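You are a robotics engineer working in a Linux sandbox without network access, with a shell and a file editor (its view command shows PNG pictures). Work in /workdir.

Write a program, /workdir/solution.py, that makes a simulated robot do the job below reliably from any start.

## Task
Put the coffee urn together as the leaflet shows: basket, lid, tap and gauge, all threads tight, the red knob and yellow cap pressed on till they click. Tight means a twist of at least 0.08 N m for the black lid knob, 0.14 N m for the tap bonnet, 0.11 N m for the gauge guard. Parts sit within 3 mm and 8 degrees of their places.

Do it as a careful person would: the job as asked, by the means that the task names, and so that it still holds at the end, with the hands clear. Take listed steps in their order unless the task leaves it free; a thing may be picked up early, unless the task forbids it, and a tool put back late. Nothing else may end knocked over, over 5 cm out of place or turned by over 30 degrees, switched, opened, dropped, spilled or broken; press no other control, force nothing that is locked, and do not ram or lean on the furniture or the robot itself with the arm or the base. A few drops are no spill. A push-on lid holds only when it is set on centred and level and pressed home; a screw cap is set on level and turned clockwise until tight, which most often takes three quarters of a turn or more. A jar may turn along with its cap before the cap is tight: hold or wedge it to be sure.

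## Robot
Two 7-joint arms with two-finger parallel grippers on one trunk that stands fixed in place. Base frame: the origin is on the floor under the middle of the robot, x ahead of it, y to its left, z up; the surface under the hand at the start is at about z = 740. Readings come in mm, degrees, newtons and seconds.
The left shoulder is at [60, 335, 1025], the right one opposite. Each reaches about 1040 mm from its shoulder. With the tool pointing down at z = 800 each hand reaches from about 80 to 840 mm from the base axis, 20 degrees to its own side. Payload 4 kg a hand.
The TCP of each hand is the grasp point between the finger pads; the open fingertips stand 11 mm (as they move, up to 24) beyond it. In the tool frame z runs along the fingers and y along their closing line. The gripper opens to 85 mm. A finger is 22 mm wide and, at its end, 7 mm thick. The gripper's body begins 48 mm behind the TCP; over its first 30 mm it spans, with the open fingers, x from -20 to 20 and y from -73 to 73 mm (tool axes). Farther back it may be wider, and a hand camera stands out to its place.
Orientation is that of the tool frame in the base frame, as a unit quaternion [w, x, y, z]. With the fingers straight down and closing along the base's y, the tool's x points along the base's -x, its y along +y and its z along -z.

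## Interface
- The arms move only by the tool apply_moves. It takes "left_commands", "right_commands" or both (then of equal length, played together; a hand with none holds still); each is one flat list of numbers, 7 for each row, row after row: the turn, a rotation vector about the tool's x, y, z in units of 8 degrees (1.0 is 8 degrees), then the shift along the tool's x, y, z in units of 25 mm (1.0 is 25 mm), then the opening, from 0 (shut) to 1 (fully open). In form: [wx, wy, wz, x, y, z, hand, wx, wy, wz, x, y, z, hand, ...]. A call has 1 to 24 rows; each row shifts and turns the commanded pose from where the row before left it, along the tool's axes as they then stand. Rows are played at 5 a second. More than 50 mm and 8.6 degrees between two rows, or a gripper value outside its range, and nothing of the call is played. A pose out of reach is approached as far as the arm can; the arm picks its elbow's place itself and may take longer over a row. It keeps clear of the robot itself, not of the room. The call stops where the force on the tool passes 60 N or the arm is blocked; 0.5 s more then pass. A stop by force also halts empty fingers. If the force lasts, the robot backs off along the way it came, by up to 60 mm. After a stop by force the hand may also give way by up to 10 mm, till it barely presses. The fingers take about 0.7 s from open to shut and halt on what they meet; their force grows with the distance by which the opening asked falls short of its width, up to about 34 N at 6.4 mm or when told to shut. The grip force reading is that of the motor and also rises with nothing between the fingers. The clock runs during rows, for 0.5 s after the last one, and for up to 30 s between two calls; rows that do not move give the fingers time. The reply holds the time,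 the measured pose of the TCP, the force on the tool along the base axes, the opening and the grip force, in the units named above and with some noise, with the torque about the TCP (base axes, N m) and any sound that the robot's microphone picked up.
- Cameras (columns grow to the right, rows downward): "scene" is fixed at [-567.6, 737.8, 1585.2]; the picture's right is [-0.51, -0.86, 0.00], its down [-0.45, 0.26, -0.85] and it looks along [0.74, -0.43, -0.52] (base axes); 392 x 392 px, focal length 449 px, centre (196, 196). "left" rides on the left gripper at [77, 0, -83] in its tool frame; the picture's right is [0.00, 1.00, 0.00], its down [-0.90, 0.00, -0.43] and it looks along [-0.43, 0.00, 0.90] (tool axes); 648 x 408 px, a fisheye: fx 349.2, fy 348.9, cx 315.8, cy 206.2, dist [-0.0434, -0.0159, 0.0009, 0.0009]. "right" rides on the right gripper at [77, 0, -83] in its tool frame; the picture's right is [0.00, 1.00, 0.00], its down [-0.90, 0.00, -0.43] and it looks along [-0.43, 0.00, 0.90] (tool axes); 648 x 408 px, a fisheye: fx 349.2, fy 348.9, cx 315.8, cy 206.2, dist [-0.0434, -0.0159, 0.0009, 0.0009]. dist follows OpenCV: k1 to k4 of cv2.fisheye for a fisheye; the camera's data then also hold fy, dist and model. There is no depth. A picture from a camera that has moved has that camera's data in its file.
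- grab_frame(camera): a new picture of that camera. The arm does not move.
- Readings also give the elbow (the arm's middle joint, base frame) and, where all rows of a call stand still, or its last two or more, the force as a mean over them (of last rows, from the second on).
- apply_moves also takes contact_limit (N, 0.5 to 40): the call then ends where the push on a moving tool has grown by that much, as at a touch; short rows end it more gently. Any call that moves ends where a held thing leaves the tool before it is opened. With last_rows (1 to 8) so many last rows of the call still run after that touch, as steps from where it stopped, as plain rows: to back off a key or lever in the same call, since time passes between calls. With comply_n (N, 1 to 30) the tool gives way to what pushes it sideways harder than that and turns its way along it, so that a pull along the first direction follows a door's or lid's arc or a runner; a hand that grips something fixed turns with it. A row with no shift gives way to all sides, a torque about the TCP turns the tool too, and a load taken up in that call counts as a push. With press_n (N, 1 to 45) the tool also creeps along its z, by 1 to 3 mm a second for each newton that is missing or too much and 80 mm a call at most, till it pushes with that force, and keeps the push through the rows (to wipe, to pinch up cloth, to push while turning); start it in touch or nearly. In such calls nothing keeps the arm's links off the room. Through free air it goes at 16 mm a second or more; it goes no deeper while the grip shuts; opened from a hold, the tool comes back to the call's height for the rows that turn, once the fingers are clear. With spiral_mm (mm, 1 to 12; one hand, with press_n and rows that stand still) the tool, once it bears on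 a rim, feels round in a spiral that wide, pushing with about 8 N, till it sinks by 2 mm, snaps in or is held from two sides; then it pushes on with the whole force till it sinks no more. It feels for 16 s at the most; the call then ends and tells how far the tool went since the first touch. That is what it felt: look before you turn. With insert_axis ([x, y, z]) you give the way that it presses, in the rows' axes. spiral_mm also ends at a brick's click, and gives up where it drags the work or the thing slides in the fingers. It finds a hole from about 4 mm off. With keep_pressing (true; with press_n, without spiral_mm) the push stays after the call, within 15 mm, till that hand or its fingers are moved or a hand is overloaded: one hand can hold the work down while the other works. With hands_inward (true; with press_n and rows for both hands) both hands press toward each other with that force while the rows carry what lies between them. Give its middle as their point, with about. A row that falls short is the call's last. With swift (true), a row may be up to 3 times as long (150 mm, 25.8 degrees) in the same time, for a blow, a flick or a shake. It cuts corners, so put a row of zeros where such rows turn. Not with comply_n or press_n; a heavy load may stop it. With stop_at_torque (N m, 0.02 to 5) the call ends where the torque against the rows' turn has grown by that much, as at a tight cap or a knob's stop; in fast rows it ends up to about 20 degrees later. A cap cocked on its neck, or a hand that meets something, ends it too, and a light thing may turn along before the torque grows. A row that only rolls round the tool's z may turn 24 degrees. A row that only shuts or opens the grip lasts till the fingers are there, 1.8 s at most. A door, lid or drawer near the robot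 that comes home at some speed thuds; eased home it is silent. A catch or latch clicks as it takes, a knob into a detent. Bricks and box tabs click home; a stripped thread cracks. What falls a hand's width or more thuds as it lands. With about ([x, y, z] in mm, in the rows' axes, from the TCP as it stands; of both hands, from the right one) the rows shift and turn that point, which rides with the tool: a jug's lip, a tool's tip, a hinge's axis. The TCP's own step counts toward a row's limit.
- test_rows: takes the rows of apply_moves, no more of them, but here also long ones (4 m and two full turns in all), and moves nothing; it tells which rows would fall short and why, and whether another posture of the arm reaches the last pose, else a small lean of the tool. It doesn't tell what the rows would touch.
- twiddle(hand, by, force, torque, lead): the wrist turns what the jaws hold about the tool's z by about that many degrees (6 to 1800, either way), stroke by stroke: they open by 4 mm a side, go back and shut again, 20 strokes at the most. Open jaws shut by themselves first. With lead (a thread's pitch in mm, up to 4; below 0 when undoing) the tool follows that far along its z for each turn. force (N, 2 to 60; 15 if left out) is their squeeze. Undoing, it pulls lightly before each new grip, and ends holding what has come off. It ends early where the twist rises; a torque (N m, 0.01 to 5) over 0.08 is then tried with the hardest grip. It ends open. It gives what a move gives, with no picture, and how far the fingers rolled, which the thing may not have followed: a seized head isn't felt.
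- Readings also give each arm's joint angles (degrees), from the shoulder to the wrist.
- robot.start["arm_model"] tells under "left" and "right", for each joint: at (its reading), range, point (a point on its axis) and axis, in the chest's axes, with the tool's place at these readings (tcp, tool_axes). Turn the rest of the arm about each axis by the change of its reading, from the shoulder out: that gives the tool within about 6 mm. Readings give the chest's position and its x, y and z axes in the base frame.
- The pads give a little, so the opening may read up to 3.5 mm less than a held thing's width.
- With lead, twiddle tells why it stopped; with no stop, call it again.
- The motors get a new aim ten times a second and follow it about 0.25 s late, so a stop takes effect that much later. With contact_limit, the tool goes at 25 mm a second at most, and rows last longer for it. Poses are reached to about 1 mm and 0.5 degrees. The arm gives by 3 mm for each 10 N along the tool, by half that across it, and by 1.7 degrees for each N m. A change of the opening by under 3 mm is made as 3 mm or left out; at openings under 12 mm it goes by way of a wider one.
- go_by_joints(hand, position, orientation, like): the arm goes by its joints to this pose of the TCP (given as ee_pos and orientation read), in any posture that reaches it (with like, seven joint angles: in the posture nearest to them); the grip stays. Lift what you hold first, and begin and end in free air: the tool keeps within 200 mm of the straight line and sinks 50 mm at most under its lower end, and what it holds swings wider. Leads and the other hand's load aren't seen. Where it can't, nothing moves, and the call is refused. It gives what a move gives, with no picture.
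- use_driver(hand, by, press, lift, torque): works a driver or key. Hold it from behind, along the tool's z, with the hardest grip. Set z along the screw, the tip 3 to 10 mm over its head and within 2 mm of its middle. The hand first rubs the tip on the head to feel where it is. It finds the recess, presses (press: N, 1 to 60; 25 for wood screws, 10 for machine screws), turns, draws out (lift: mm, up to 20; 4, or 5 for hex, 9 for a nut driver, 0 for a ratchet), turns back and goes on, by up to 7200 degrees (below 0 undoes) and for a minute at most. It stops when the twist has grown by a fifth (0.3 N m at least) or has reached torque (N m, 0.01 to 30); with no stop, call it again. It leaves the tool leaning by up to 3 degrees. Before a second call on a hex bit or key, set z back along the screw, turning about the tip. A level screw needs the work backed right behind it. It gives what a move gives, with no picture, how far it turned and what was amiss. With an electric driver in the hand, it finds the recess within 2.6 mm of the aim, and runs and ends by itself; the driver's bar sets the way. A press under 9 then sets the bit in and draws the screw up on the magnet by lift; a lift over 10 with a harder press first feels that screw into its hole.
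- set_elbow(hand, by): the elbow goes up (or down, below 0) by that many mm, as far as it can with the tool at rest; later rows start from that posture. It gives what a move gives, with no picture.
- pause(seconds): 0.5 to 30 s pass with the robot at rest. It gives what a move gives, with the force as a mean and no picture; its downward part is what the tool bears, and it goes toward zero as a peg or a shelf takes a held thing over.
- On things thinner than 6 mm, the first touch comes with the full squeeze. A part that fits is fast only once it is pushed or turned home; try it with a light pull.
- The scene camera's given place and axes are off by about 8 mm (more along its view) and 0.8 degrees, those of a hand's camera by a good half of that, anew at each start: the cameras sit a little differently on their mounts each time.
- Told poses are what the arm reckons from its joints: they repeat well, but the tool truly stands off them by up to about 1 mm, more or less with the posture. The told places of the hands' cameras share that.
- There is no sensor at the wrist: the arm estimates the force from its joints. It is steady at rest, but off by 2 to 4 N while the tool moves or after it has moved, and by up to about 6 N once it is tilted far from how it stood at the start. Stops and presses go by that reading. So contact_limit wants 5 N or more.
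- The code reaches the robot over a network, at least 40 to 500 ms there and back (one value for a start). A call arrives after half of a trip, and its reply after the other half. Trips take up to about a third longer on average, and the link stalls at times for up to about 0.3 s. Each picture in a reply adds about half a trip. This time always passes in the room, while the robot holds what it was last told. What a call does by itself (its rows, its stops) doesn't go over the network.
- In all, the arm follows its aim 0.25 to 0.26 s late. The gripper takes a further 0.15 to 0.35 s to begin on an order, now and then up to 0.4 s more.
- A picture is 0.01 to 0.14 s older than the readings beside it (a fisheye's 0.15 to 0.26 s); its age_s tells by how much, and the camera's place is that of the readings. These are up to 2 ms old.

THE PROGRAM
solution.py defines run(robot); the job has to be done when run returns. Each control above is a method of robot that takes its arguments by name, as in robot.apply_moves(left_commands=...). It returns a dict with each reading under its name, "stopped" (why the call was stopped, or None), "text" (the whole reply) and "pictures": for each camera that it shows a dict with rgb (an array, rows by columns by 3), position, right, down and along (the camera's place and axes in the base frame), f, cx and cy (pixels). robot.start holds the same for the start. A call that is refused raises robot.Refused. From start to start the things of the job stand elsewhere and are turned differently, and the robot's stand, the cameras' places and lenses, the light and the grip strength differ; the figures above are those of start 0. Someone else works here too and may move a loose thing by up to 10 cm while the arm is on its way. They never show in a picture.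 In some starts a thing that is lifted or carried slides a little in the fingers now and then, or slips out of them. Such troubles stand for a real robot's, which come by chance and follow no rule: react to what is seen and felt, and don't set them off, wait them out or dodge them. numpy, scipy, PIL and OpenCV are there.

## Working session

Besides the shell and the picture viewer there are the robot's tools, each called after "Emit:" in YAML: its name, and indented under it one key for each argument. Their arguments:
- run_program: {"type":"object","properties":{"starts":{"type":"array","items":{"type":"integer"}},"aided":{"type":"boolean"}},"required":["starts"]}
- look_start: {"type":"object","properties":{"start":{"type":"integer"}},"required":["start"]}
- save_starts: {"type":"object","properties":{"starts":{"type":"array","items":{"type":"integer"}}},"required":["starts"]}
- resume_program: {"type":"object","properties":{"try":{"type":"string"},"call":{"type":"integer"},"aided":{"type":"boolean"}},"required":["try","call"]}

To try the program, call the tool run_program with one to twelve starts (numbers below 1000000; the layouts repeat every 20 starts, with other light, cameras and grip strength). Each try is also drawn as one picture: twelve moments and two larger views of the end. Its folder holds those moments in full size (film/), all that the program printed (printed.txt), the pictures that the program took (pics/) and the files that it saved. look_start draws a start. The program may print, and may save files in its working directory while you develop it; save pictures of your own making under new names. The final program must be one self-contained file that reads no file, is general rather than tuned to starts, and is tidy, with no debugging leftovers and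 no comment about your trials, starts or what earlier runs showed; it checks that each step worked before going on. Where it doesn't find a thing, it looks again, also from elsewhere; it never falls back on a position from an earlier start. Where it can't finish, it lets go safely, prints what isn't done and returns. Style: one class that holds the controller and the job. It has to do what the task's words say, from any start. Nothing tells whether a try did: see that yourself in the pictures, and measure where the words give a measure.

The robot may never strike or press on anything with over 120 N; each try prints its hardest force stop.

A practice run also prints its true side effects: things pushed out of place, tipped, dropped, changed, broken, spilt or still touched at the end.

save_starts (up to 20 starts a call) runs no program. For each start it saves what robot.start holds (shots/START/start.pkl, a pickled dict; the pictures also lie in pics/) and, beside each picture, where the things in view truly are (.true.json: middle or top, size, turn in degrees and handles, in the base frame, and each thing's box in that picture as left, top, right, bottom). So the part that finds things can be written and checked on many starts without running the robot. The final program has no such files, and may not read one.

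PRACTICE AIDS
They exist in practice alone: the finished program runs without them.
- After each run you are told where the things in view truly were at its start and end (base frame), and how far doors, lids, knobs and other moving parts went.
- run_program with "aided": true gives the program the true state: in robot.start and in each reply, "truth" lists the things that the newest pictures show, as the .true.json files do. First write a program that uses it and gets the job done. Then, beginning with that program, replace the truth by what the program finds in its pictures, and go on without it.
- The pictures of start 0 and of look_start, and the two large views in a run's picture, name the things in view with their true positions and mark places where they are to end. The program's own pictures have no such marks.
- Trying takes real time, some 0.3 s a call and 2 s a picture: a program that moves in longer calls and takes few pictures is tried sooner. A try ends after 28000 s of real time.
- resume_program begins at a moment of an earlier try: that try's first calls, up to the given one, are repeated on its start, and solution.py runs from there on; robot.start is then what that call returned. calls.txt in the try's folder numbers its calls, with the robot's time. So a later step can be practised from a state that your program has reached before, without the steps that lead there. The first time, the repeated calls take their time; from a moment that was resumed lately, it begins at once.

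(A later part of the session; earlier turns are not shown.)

View /workdir/runs/002_start1/pics/000_scene.png

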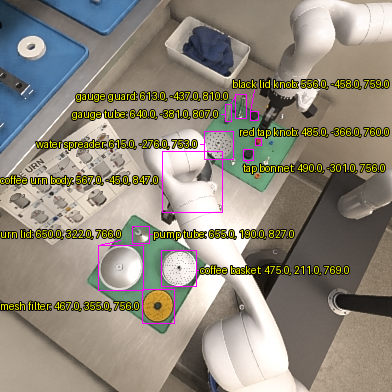

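View /workdir/runs/002_start1/pics/000_left.png

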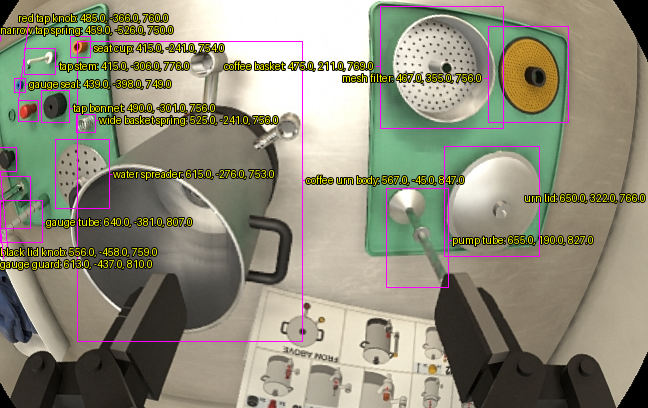

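View /workdir/runs/002_start1/pics/000_right.png

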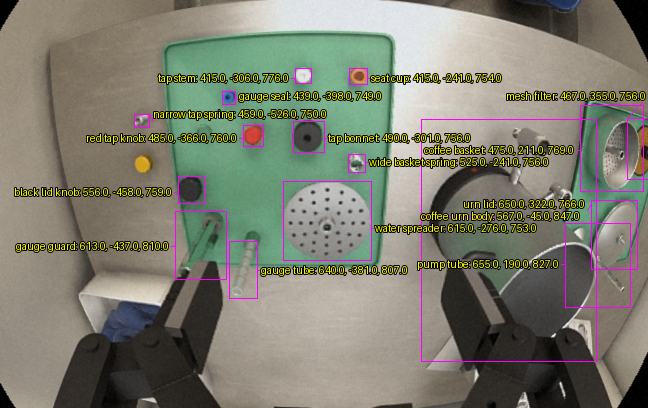

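```bash
cd /workdir; cat > tab.py <<'E'
import json,collections
T={}
for s in range(20):
    th={}
    for c in ('scene','left','right'):
        d=json.load(open(f'shots/{s}/pics/000_{c}.true.json'))
        if s==0: print(d.keys())
        for t in d['things']: th[t['name']]=t
    T[s]=th
names=sorted({n for s in T for n in T[s]})
for n in names:
    print(n)
    for s in T:
        t=T[s].get(n)
        if t: print('  ',s,[int(v) for v in t['centre']],[int(v) for v in t['size']],int(t['yaw']),t['tilt'],[int(v) for v in t['foot_top_z']],{k:v for k,v in t.items() if k not in('name','centre','size','yaw','tilt','foot_top_z','box')} or '')
E
python3 tab.py
```

```text
dict_keys(['time_s', 'things'])
dict_keys(['time_s', 'things'])
dict_keys(['time_s', 'things'])
black lid knob
   0 [614, -379, 754] [34, 34, 28] -124 0 [740, 768] 
   1 [556, -458, 759] [34, 34, 28] 20 0 [745, 773] 
   2 [658, -477, 754] [34, 34, 28] 95 0 [740, 768] 
   3 [693, -476, 754] [34, 34, 28] -39 0 [740, 768] 
   4 [533, -330, 759] [34, 34, 28] 70 0 [745, 773] 
   5 [612, -582, 754] [34, 34, 28] 6 0 [740, 768] 
   6 [498, -416, 759] [34, 34, 28] -17 0 [745, 773] 
   7 [608, -413, 754] [34, 34, 28] -119 0 [740, 768] 
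   8 [559, -393, 759] [34, 34, 28] -172 0 [745, 773] 
   9 [676, -532, 754] [34, 34, 28] -26 0 [740, 768] 
   10 [675, -471, 759] [34, 34, 28] 24 0 [745, 773] 
   11 [641, -426, 754] [34, 34, 28] 135 0 [740, 768] 
   12 [515, -346, 759] [34, 34, 28] -10 0 [745, 773] 
   13 [518, -517, 754] [34, 34, 28] 12 0 [740, 768] 
   14 [617, -463, 754] [34, 34, 28] -65 0 [740, 768] 
   15 [673, -346, 759] [34, 34, 28] 23 0 [745, 773] 
   16 [687, -354, 759] [34, 34, 28] -139 0 [745, 773] 
   17 [578, -525, 754] [34, 34, 28] 52 0 [740, 768] 
   18 [609, -382, 759] [34, 34, 28] -18 0 [745, 773] 
   19 [663, -415, 759] [34, 34, 28] 170 0 [745, 773] 
coffee basket
   0 [373, 372, 769] [120, 120, 48] -92 0 [745, 793] 
   1 [475, 211, 769] [120, 120, 48] -89 0 [745, 793] 
   2 [451, 284, 769] [120, 120, 48] -101 0 [745, 793] 
   3 [510, 254, 769] [120, 120, 48] -91 0 [745, 793] 
   4 [381, 326, 769] [120, 120, 48] -95 0 [745, 793] 
   5 [433, 204, 769] [120, 120, 48] -105 0 [745, 793] 
   6 [365, 221, 769] [120, 120, 48] -97 0 [745, 793] 
   7 [385, 301, 769] [120, 120, 48] -90 0 [745, 793] 
   8 [447, 216, 769] [120, 120, 48] -92 0 [745, 793] 
   9 [436, 204, 769] [120, 120, 48] -89 0 [745, 793] 
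   10 [522, 213, 769] [120, 120, 48] -97 0 [745, 793] 
   11 [488, 298, 769] [120, 120, 48] -84 0 [745, 793] 
   12 [415, 276, 769] [120, 120, 48] -92 0 [745, 793] 
   13 [375, 219, 769] [120, 120, 48] -92 0 [745, 793] 
   14 [389, 269, 769] [120, 120, 48] -100 0 [745, 793] 
   15 [536, 252, 769] [120, 120, 48] -95 0 [745, 793] 
   16 [552, 252, 769] [120, 120, 48] -91 0 [745, 793] 
   17 [426, 211, 769] [120, 120, 48] -90 0 [745, 793] 
   18 [453, 245, 769] [120, 120, 48] -84 0 [745, 793] 
   19 [459, 251, 769] [120, 120, 48] -86 0 [745, 793] 
coffee urn body
   0 [485, 113, 847] [217, 227, 215] -103 0 [740, 955] 
   1 [567, -45, 847] [217, 227, 215] -100 0 [740, 955] 
   2 [512, 7, 847] [217, 227, 215] 3 0 [740, 955] 
   3 [580, 12, 847] [217, 227, 215] -8 0 [740, 955] 
   4 [484, 58, 847] [217, 227, 215] -167 0 [740, 955] 
   5 [517, -87, 847] [217, 227, 215] 4 0 [740, 955] 
   6 [455, -24, 847] [217, 227, 215] -90 0 [740, 955] 
   7 [535, 62, 847] [217, 227, 215] 113 0 [740, 955] 
   8 [497, -51, 847] [217, 227, 215] -87 0 [740, 955] 
   9 [475, -41, 847] [217, 227, 215] -77 0 [740, 955] 
   10 [649, -45, 847] [217, 227, 215] -77 0 [740, 955] 
   11 [572, 57, 847] [217, 227, 215] -88 0 [740, 955] 
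   12 [433, 5, 847] [217, 227, 215] -99 0 [740, 955] 
   13 [498, -39, 847] [217, 227, 215] -3 0 [740, 955] 
   14 [497, 1, 847] [217, 227, 215] 170 0 [740, 955] 
   15 [639, 9, 847] [217, 227, 215] -179 0 [740, 955] 
   16 [692, 4, 847] [217, 227, 215] 94 0 [740, 955] 
   17 [547, -28, 847] [217, 227, 215] -97 0 [740, 955] 
   18 [587, 25, 847] [217, 227, 215] -179 0 [740, 955] 
   19 [490, 17, 847] [217, 227, 215] -81 0 [740, 955] 
gauge guard
   0 [544, -407, 752] [30, 30, 131] -57 92 [731, 774] 
   1 [613, -437, 810] [30, 30, 131] -172 0 [745, 876] 
   2 [598, -403, 757] [30, 30, 131] 68 92 [736, 779] 
   3 [690, -391, 810] [30, 30, 131] -90 0 [745, 876] 
   4 [529, -424, 753] [30, 30, 131] 159 92 [735, 771] 
   5 [578, -445, 757] [30, 30, 131] -40 92 [736, 779] 
   6 [520, -534, 753] [30, 30, 131] -148 92 [735, 771] 
   7 [534, -349, 758] [30, 30, 131] 164 92 [740, 776] 
   8 [632, -533, 753] [30, 30, 131] -3 92 [735, 771] 
   9 [615, -418, 760] [30, 30, 131] 46 90 [745, 776] 
   10 [771, -425, 810] [30, 30, 131] -133 0 [745, 876] 
   11 [621, -338, 757] [30, 30, 131] 50 92 [736, 779] 
   12 [537, -386, 758] [30, 30, 131] 30 92 [740, 776] 
   13 [512, -391, 758] [30, 30, 131] -106 92 [740, 776] 
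   14 [546, -470, 805] [30, 30, 131] -2 0 [740, 871] 
   15 [770, -406, 810] [30, 30, 131] -157 0 [745, 876] 
   16 [740, -391, 810] [30, 30, 131] -90 0 [745, 876] 
   17 [592, -451, 758] [30, 30, 131] -18 92 [740, 776] 
   18 [612, -475, 753] [30, 30, 131] 15 92 [735, 771] 
   19 [563, -478, 753] [30, 30, 131] 157 92 [735, 771] 
gauge seal
   0 [374, -261, 749] [15, 15, 9] 39 0 [745, 754] 
   1 [439, -398, 749] [15, 15, 9] -156 0 [745, 754] 
   2 [393, -357, 749] [15, 15, 9] 144 0 [745, 754] 
   3 [500, -396, 749] [15, 15, 9] 59 0 [745, 754] 
   4 [399, -435, 744] [15, 15, 9] -107 0 [740, 749] 
   5 [434, -467, 749] [15, 15, 9] 73 0 [745, 754] 
   6 [402, -517, 744] [15, 15, 9] 31 0 [740, 749] 
   7 [344, -427, 744] [15, 15, 9] -126 0 [740, 749] 
   8 [516, -450, 749] [15, 15, 9] -23 0 [745, 754] 
   9 [398, -388, 749] [15, 15, 9] -61 0 [745, 754] 
   10 [526, -403, 749] [15, 15, 9] -117 0 [745, 754] 
   11 [438, -331, 749] [15, 15, 9] -177 0 [745, 754] 
   12 [450, -473, 744] [15, 15, 9] -21 0 [740, 749] 
   13 [348, -527, 744] [15, 15, 9] -53 0 [740, 749] 
   14 [301, -404, 744] [15, 15, 9] -3 0 [740, 749] 
   15 [622, -494, 744] [15, 15, 9] 73 0 [740, 749] 
   16 [521, -421, 749] [15, 15, 9] -102 0 [745, 754] 
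   17 [370, -517, 744] [15, 15, 9] -124 0 [740, 749] 
   18 [509, -490, 744] [15, 15, 9] -97 0 [740, 749] 
   19 [394, -470, 744] [15, 15, 9] 48 0 [740, 749] 
gauge tube
   0 [590, -231, 807] [14, 14, 124] -90 0 [745, 869] 
   1 [640, -381, 807] [14, 14, 124] -90 0 [745, 869] 
   2 [640, -331, 807] [14, 14, 124] -90 0 [745, 869] 
   3 [690, -331, 807] [14, 14, 124] -90 0 [745, 869] 
   4 [590, -281, 807] [14, 14, 124] -90 0 [745, 869] 
   5 [640, -431, 807] [14, 14, 124] -90 0 [745, 869] 
   6 [540, -381, 807] [14, 14, 124] -90 0 [745, 869] 
   7 [590, -281, 807] [14, 14, 124] -90 0 [745, 869] 
   8 [640, -381, 807] [14, 14, 124] -90 0 [745, 869] 
   9 [640, -381, 807] [14, 14, 124] -90 0 [745, 869] 
   10 [740, -381, 807] [14, 14, 124] -90 0 [745, 869] 
   11 [690, -281, 807] [14, 14, 124] -90 0 [745, 869] 
   12 [590, -331, 807] [14, 14, 124] -90 0 [745, 869] 
   13 [590, -381, 807] [14, 14, 124] -90 0 [745, 869] 
   14 [590, -331, 807] [14, 14, 124] -90 0 [745, 869] 
   15 [740, -331, 807] [14, 14, 124] -90 0 [745, 869] 
   16 [740, -331, 807] [14, 14, 124] -90 0 [745, 869] 
   17 [640, -381, 807] [14, 14, 124] -90 0 [745, 869] 
   18 [655, -327, 807] [14, 14, 124] -90 0 [745, 869] 
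   19 [640, -331, 807] [14, 14, 124] -90 0 [745, 869] 
mesh filter
   0 [374, 516, 756] [108, 108, 22] -92 0 [745, 767] 
   1 [467, 355, 756] [108, 108, 22] -89 0 [745, 767] 
   2 [473, 426, 756] [108, 108, 22] -101 0 [745, 767] 
   3 [507, 398, 756] [108, 108, 22] -91 0 [745, 767] 
   4 [389, 469, 756] [108, 108, 22] -95 0 [745, 767] 
   5 [466, 344, 756] [108, 108, 22] -105 0 [745, 767] 
   6 [379, 364, 756] [108, 108, 22] -97 0 [745, 767] 
   7 [380, 445, 756] [108, 108, 22] -90 0 [745, 767] 
   8 [448, 360, 756] [108, 108, 22] -92 0 [745, 767] 
   9 [429, 348, 756] [108, 108, 22] -89 0 [745, 767] 
   10 [535, 357, 756] [108, 108, 22] -97 0 [745, 767] 
   11 [468, 440, 756] [108, 108, 22] -84 0 [745, 767] 
   12 [416, 420, 756] [108, 108, 22] -92 0 [745, 767] 
   13 [368, 355, 756] [108, 108, 22] 85 0 [745, 767] 
   14 [409, 412, 756] [108, 108, 22] -100 0 [745, 767] 
   15 [545, 395, 756] [108, 108, 22] -95 0 [745, 767] 
   16 [550, 396, 756] [108, 108, 22] -91 0 [745, 767] 
   17 [421, 355, 756] [108, 108, 22] -90 0 [745, 767] 
   18 [434, 388, 756] [108, 108, 22] -84 0 [745, 767] 
   19 [443, 394, 756] [108, 108, 22] -86 0 [745, 767] 
narrow tap spring
   0 [419, -320, 755] [14, 14, 20] -80 0 [745, 765] 
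   1 [459, -526, 750] [14, 14, 20] -123 0 [740, 760] 
   2 [424, -357, 755] [14, 14, 20] -170 0 [745, 765] 
   3 [572, -478, 750] [14, 14, 20] 162 0 [740, 760] 
   4 [316, -422, 750] [14, 14, 20] -139 0 [740, 760] 
   5 [503, -497, 755] [14, 14, 20] -117 0 [745, 765] 
   6 [237, -474, 746] [14, 14, 20] -89 90 [737, 755] 
   7 [386, -294, 755] [14, 14, 20] -136 0 [745, 765] 
   8 [458, -541, 750] [14, 14, 20] 39 0 [740, 760] 
   9 [391, -517, 750] [14, 14, 20] -1 0 [740, 760] 
   10 [492, -529, 750] [14, 14, 20] 53 0 [740, 760] 
   11 [479, -439, 750] [14, 14, 20] 26 0 [740, 760] 
   12 [321, -333, 755] [14, 14, 20] -149 0 [745, 765] 
   13 [340, -432, 755] [14, 14, 20] -76 0 [745, 765] 
   14 [456, -492, 750] [14, 14, 20] 150 0 [740, 760] 
   15 [557, -459, 746] [14, 14, 20] -179 90 [737, 755] 
   16 [472, -397, 755] [14, 14, 20] -109 0 [745, 765] 
   17 [435, -528, 750] [14, 14, 20] 124 0 [740, 760] 
   18 [484, -349, 755] [14, 14, 20] -31 0 [745, 765] 
   19 [480, -364, 755] [14, 14, 20] -137 0 [745, 765] 
pump tube
   0 [552, 340, 827] [50, 50, 165] -92 0 [745, 910] 
   1 [655, 190, 827] [50, 50, 165] -89 0 [745, 910] 
   2 [623, 226, 827] [50, 50, 165] -101 0 [745, 910] 
   3 [690, 227, 827] [50, 50, 165] -91 0 [745, 910] 
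   4 [558, 285, 827] [50, 50, 165] -95 0 [745, 910] 
   5 [601, 133, 827] [50, 50, 165] -105 0 [745, 910] 
   6 [541, 173, 827] [50, 50, 165] -97 0 [745, 910] 
   7 [565, 276, 827] [50, 50, 165] -90 0 [745, 910] 
   8 [625, 183, 827] [50, 50, 165] -92 0 [745, 910] 
   9 [617, 181, 827] [50, 50, 165] -89 0 [745, 910] 
   10 [698, 166, 827] [50, 50, 165] -97 0 [745, 910] 
   11 [669, 291, 827] [50, 50, 165] -84 0 [745, 910] 
   12 [594, 244, 827] [50, 50, 165] -92 0 [745, 910] 
   13 [554, 188, 827] [50, 50, 165] -92 0 [745, 910] 
   14 [561, 212, 827] [50, 50, 165] -100 0 [745, 910] 
   15 [713, 210, 827] [50, 50, 165] -95 0 [745, 910] 
   16 [732, 224, 827] [50, 50, 165] -91 0 [745, 910] 
   17 [606, 186, 827] [50, 50, 165] -90 0 [745, 910] 
   18 [634, 238, 827] [50, 50, 165] -84 0 [745, 910] 
   19 [640, 239, 827] [50, 50, 165] -86 0 [745, 910] 
red tap knob
   0 [435, -216, 760] [22, 22, 31] -90 0 [745, 776] 
   1 [485, -366, 760] [22, 22, 31] -90 0 [745, 776] 
   2 [485, -316, 760] [22, 22, 31] -90 0 [745, 776] 
   3 [535, -316, 760] [22, 22, 31] -90 0 [745, 776] 
   4 [435, -266, 760] [22, 22, 31] -90 0 [745, 776] 
   5 [485, -416, 760] [22, 22, 31] -90 0 [745, 776] 
   6 [385, -366, 760] [22, 22, 31] -90 0 [745, 776] 
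   7 [435, -266, 760] [22, 22, 31] -90 0 [745, 776] 
   8 [485, -366, 760] [22, 22, 31] -90 0 [745, 776] 
   9 [485, -366, 760] [22, 22, 31] -90 0 [745, 776] 
   10 [585, -366, 760] [22, 22, 31] -90 0 [745, 776] 
   11 [535, -266, 760] [22, 22, 31] -90 0 [745, 776] 
   12 [435, -316, 760] [22, 22, 31] -90 0 [745, 776] 
   13 [435, -366, 760] [22, 22, 31] -90 0 [745, 776] 
   14 [435, -316, 760] [22, 22, 31] -90 0 [745, 776] 
   15 [585, -316, 760] [22, 22, 31] -90 0 [745, 776] 
   16 [585, -316, 760] [22, 22, 31] -90 0 [745, 776] 
   17 [485, -366, 760] [22, 22, 31] -90 0 [745, 776] 
   18 [500, -313, 760] [22, 22, 31] -90 0 [745, 776] 
   19 [485, -316, 760] [22, 22, 31] -90 0 [745, 776] 
seat cup
   0 [365, -91, 754] [19, 19, 18] -90 0 [745, 763] 
   1 [415, -241, 754] [19, 19, 18] -90 0 [745, 763] 
   2 [415, -191, 754] [19, 19, 18] -90 0 [745, 763] 
   3 [465, -191, 754] [19, 19, 18] -90 0 [745, 763] 
   4 [365, -141, 754] [19, 19, 18] -90 0 [745, 763] 
   5 [415, -291, 754] [19, 19, 18] -90 0 [745, 763] 
   6 [315, -241, 754] [19, 19, 18] -90 0 [745, 763] 
   7 [365, -141, 754] [19, 19, 18] -90 0 [745, 763] 
   8 [415, -241, 754] [19, 19, 18] -90 0 [745, 763] 
   9 [415, -241, 754] [19, 19, 18] -90 0 [745, 763] 
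   10 [515, -241, 754] [19, 19, 18] -90 0 [745, 763] 
   11 [465, -141, 754] [19, 19, 18] -90 0 [745, 763] 
   12 [365, -191, 754] [19, 19, 18] -90 0 [745, 763] 
   13 [365, -241, 754] [19, 19, 18] -90 0 [745, 763] 
   14 [365, -191, 754] [19, 19, 18] -90 0 [745, 763] 
   15 [515, -191, 754] [19, 19, 18] -90 0 [745, 763] 
   16 [515, -191, 754] [19, 19, 18] -90 0 [745, 763] 
   17 [415, -241, 754] [19, 19, 18] -90 0 [745, 763] 
   18 [429, -188, 754] [19, 19, 18] -90 0 [745, 763] 
   19 [415, -191, 754] [19, 19, 18] -90 0 [745, 763] 
tap bonnet
   0 [440, -151, 756] [36, 36, 23] -90 0 [745, 768] 
   1 [490, -301, 756] [36, 36, 23] -90 0 [745, 768] 
   2 [490, -251, 756] [36, 36, 23] -90 0 [745, 768] 
   3 [540, -251, 756] [36, 36, 23] -90 0 [745, 768] 
   4 [440, -201, 756] [36, 36, 23] -90 0 [745, 768] 
   5 [490, -351, 756] [36, 36, 23] -90 0 [745, 768] 
   6 [390, -301, 756] [36, 36, 23] -90 0 [745, 768] 
   7 [440, -201, 756] [36, 36, 23] -90 0 [745, 768] 
   8 [490, -301, 756] [36, 36, 23] -90 0 [745, 768] 
   9 [490, -301, 756] [36, 36, 23] -90 0 [745, 768] 
   10 [590, -301, 756] [36, 36, 23] -90 0 [745, 768] 
   11 [540, -201, 756] [36, 36, 23] -90 0 [745, 768] 
   12 [440, -251, 756] [36, 36, 23] -90 0 [745, 768] 
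   13 [440, -301, 756] [36, 36, 23] -90 0 [745, 768] 
   14 [440, -251, 756] [36, 36, 23] -90 0 [745, 768] 
   15 [590, -251, 756] [36, 36, 23] -90 0 [745, 768] 
   16 [590, -251, 756] [36, 36, 23] -90 0 [745, 768] 
   17 [490, -301, 756] [36, 36, 23] -90 0 [745, 768] 
   18 [504, -248, 756] [36, 36, 23] -90 0 [745, 768] 
   19 [490, -251, 756] [36, 36, 23] -90 0 [745, 768] 
tap stem
   0 [365, -156, 776] [18, 18, 62] -90 0 [745, 807] 
   1 [415, -306, 776] [18, 18, 62] -90 0 [745, 807] 
   2 [415, -256, 776] [18, 18, 62] -90 0 [745, 807] 
   3 [465, -256, 776] [18, 18, 62] -90 0 [745, 807] 
   4 [365, -206, 776] [18, 18, 62] -90 0 [745, 807] 
   5 [415, -356, 776] [18, 18, 62] -90 0 [745, 807] 
   6 [315, -306, 776] [18, 18, 62] -90 0 [745, 807] 
   7 [365, -206, 776] [18, 18, 62] -90 0 [745, 807] 
   8 [415, -306, 776] [18, 18, 62] -90 0 [745, 807] 
   9 [415, -306, 776] [18, 18, 62] -90 0 [745, 807] 
   10 [515, -306, 776] [18, 18, 62] -90 0 [745, 807] 
   11 [465, -206, 776] [18, 18, 62] -90 0 [745, 807] 
   12 [365, -256, 776] [18, 18, 62] -90 0 [745, 807] 
   13 [365, -306, 776] [18, 18, 62] -90 0 [745, 807] 
   14 [365, -256, 776] [18, 18, 62] -90 0 [745, 807] 
   15 [515, -256, 776] [18, 18, 62] -90 0 [745, 807] 
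   16 [515, -256, 776] [18, 18, 62] -90 0 [745, 807] 
   17 [415, -306, 776] [18, 18, 62] -90 0 [745, 807] 
   18 [429, -253, 776] [18, 18, 62] -90 0 [745, 807] 
   19 [415, -256, 776] [18, 18, 62] -90 0 [745, 807] 
urn lid
   0 [536, 484, 766] [156, 156, 43] -92 0 [745, 788] 
   1 [650, 322, 766] [156, 156, 43] -13 0 [745, 788] 
   2 [628, 370, 766] [156, 156, 43] -101 0 [745, 788] 
   3 [669, 370, 766] [156, 156, 43] -91 0 [745, 788] 
   4 [549, 429, 766] [156, 156, 43] -95 0 [745, 788] 
   5 [616, 277, 766] [156, 156, 43] -105 0 [745, 788] 
   6 [537, 318, 766] [156, 156, 43] -97 0 [745, 788] 
   7 [543, 419, 766] [156, 156, 43] -90 0 [745, 788] 
   8 [609, 327, 766] [156, 156, 43] -92 0 [745, 788] 
   9 [592, 324, 766] [156, 156, 43] -89 0 [745, 788] 
   10 [693, 311, 766] [156, 156, 43] -97 0 [745, 788] 
   11 [633, 431, 766] [156, 156, 43] -84 0 [745, 788] 
   12 [586, 376, 766] [156, 156, 43] 86 0 [745, 788] 
   13 [537, 331, 766] [156, 156, 43] -92 0 [745, 788] 
   14 [565, 357, 766] [156, 156, 43] -100 0 [745, 788] 
   15 [705, 354, 766] [156, 156, 43] -95 0 [745, 788] 
   16 [713, 367, 766] [156, 156, 43] -91 0 [745, 788] 
   17 [584, 329, 766] [156, 156, 43] -90 0 [745, 788] 
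   18 [598, 378, 766] [156, 156, 43] -84 0 [745, 788] 
   19 [608, 380, 766] [156, 156, 43] -86 0 [745, 788] 
water spreader
   0 [565, -126, 753] [122, 122, 16] -90 0 [745, 761] 
   1 [615, -276, 753] [122, 122, 16] -90 0 [745, 761] 
   2 [615, -226, 753] [122, 122, 16] -90 0 [745, 761] 
   3 [665, -226, 753] [122, 122, 16] -90 0 [745, 761] 
   4 [565, -176, 753] [122, 122, 16] -90 0 [745, 761] 
   5 [615, -326, 753] [122, 122, 16] -90 0 [745, 761] 
   6 [515, -276, 753] [122, 122, 16] -90 0 [745, 761] 
   7 [565, -176, 753] [122, 122, 16] -90 0 [745, 761] 
   8 [615, -276, 753] [122, 122, 16] -90 0 [745, 761] 
   9 [615, -276, 753] [122, 122, 16] -90 0 [745, 761] 
   10 [715, -276, 753] [122, 122, 16] -90 0 [745, 761] 
   11 [665, -176, 753] [122, 122, 16] -90 0 [745, 761] 
   12 [565, -226, 753] [122, 122, 16] -90 0 [745, 761] 
   13 [565, -276, 753] [122, 122, 16] -90 0 [745, 761] 
   14 [565, -226, 753] [122, 122, 16] -90 0 [745, 761] 
   15 [715, -226, 753] [122, 122, 16] -90 0 [745, 761] 
   16 [715, -226, 753] [122, 122, 16] -90 0 [745, 761] 
   17 [615, -276, 753] [122, 122, 16] -90 0 [745, 761] 
   18 [629, -222, 753] [122, 122, 16] -90 0 [745, 761] 
   19 [615, -226, 753] [122, 122, 16] -90 0 [745, 761] 
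wide basket spring
   0 [475, -91, 756] [19, 19, 22] -90 0 [745, 767] 
   1 [525, -241, 756] [19, 19, 22] -90 0 [745, 767] 
   2 [525, -191, 756] [19, 19, 22] -90 0 [745, 767] 
   3 [575, -191, 756] [19, 19, 22] -90 0 [745, 767] 
   4 [475, -141, 756] [19, 19, 22] -90 0 [745, 767] 
   5 [525, -291, 756] [19, 19, 22] -90 0 [745, 767] 
   6 [425, -241, 756] [19, 19, 22] -90 0 [745, 767] 
   7 [475, -141, 756] [19, 19, 22] -90 0 [745, 767] 
   8 [525, -241, 756] [19, 19, 22] -90 0 [745, 767] 
   9 [525, -241, 756] [19, 19, 22] -90 0 [745, 767] 
   10 [625, -241, 756] [19, 19, 22] -90 0 [745, 767] 
   11 [575, -141, 756] [19, 19, 22] -90 0 [745, 767] 
   12 [475, -191, 756] [19, 19, 22] -90 0 [745, 767] 
   13 [475, -241, 756] [19, 19, 22] -90 0 [745, 767] 
   14 [475, -191, 756] [19, 19, 22] -90 0 [745, 767] 
   15 [625, -191, 756] [19, 19, 22] -90 0 [745, 767] 
   16 [625, -191, 756] [19, 19, 22] -90 0 [745, 767] 
   17 [525, -241, 756] [19, 19, 22] -90 0 [745, 767] 
   18 [539, -187, 756] [19, 19, 22] -90 0 [745, 767] 
   19 [525, -191, 756] [19, 19, 22] -90 0 [745, 767] 
```

```bash
cd /workdir; mkdir -p tmp; python3 -c "
from PIL import Image
W=Image.new('RGB',(392*5,392*4))
for s in range(20):
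    W.paste(Image.open(f'shots/{s}/pics/000_scene.png'),((s%5)*392,(s//5)*392))
W.save('tmp/scenes.png')
for c in ('left','right'):
  W=Image.new('RGB',(648*3,408*4))
  for i,s in enumerate(range(12)):
    W.paste(Image.open(f'shots/{s}/pics/000_{c}.png'),((i%3)*648,(i//3)*408))
  W.save(f'tmp/{c}s.png')
"; pip list 2>/dev/null | head -40; python3 -c "import cv2,scipy,numpy;print(cv2.__version__,scipy.__version__,numpy.__version__)"
```

```text
4.12.0 1.16.1 2.3.5
```

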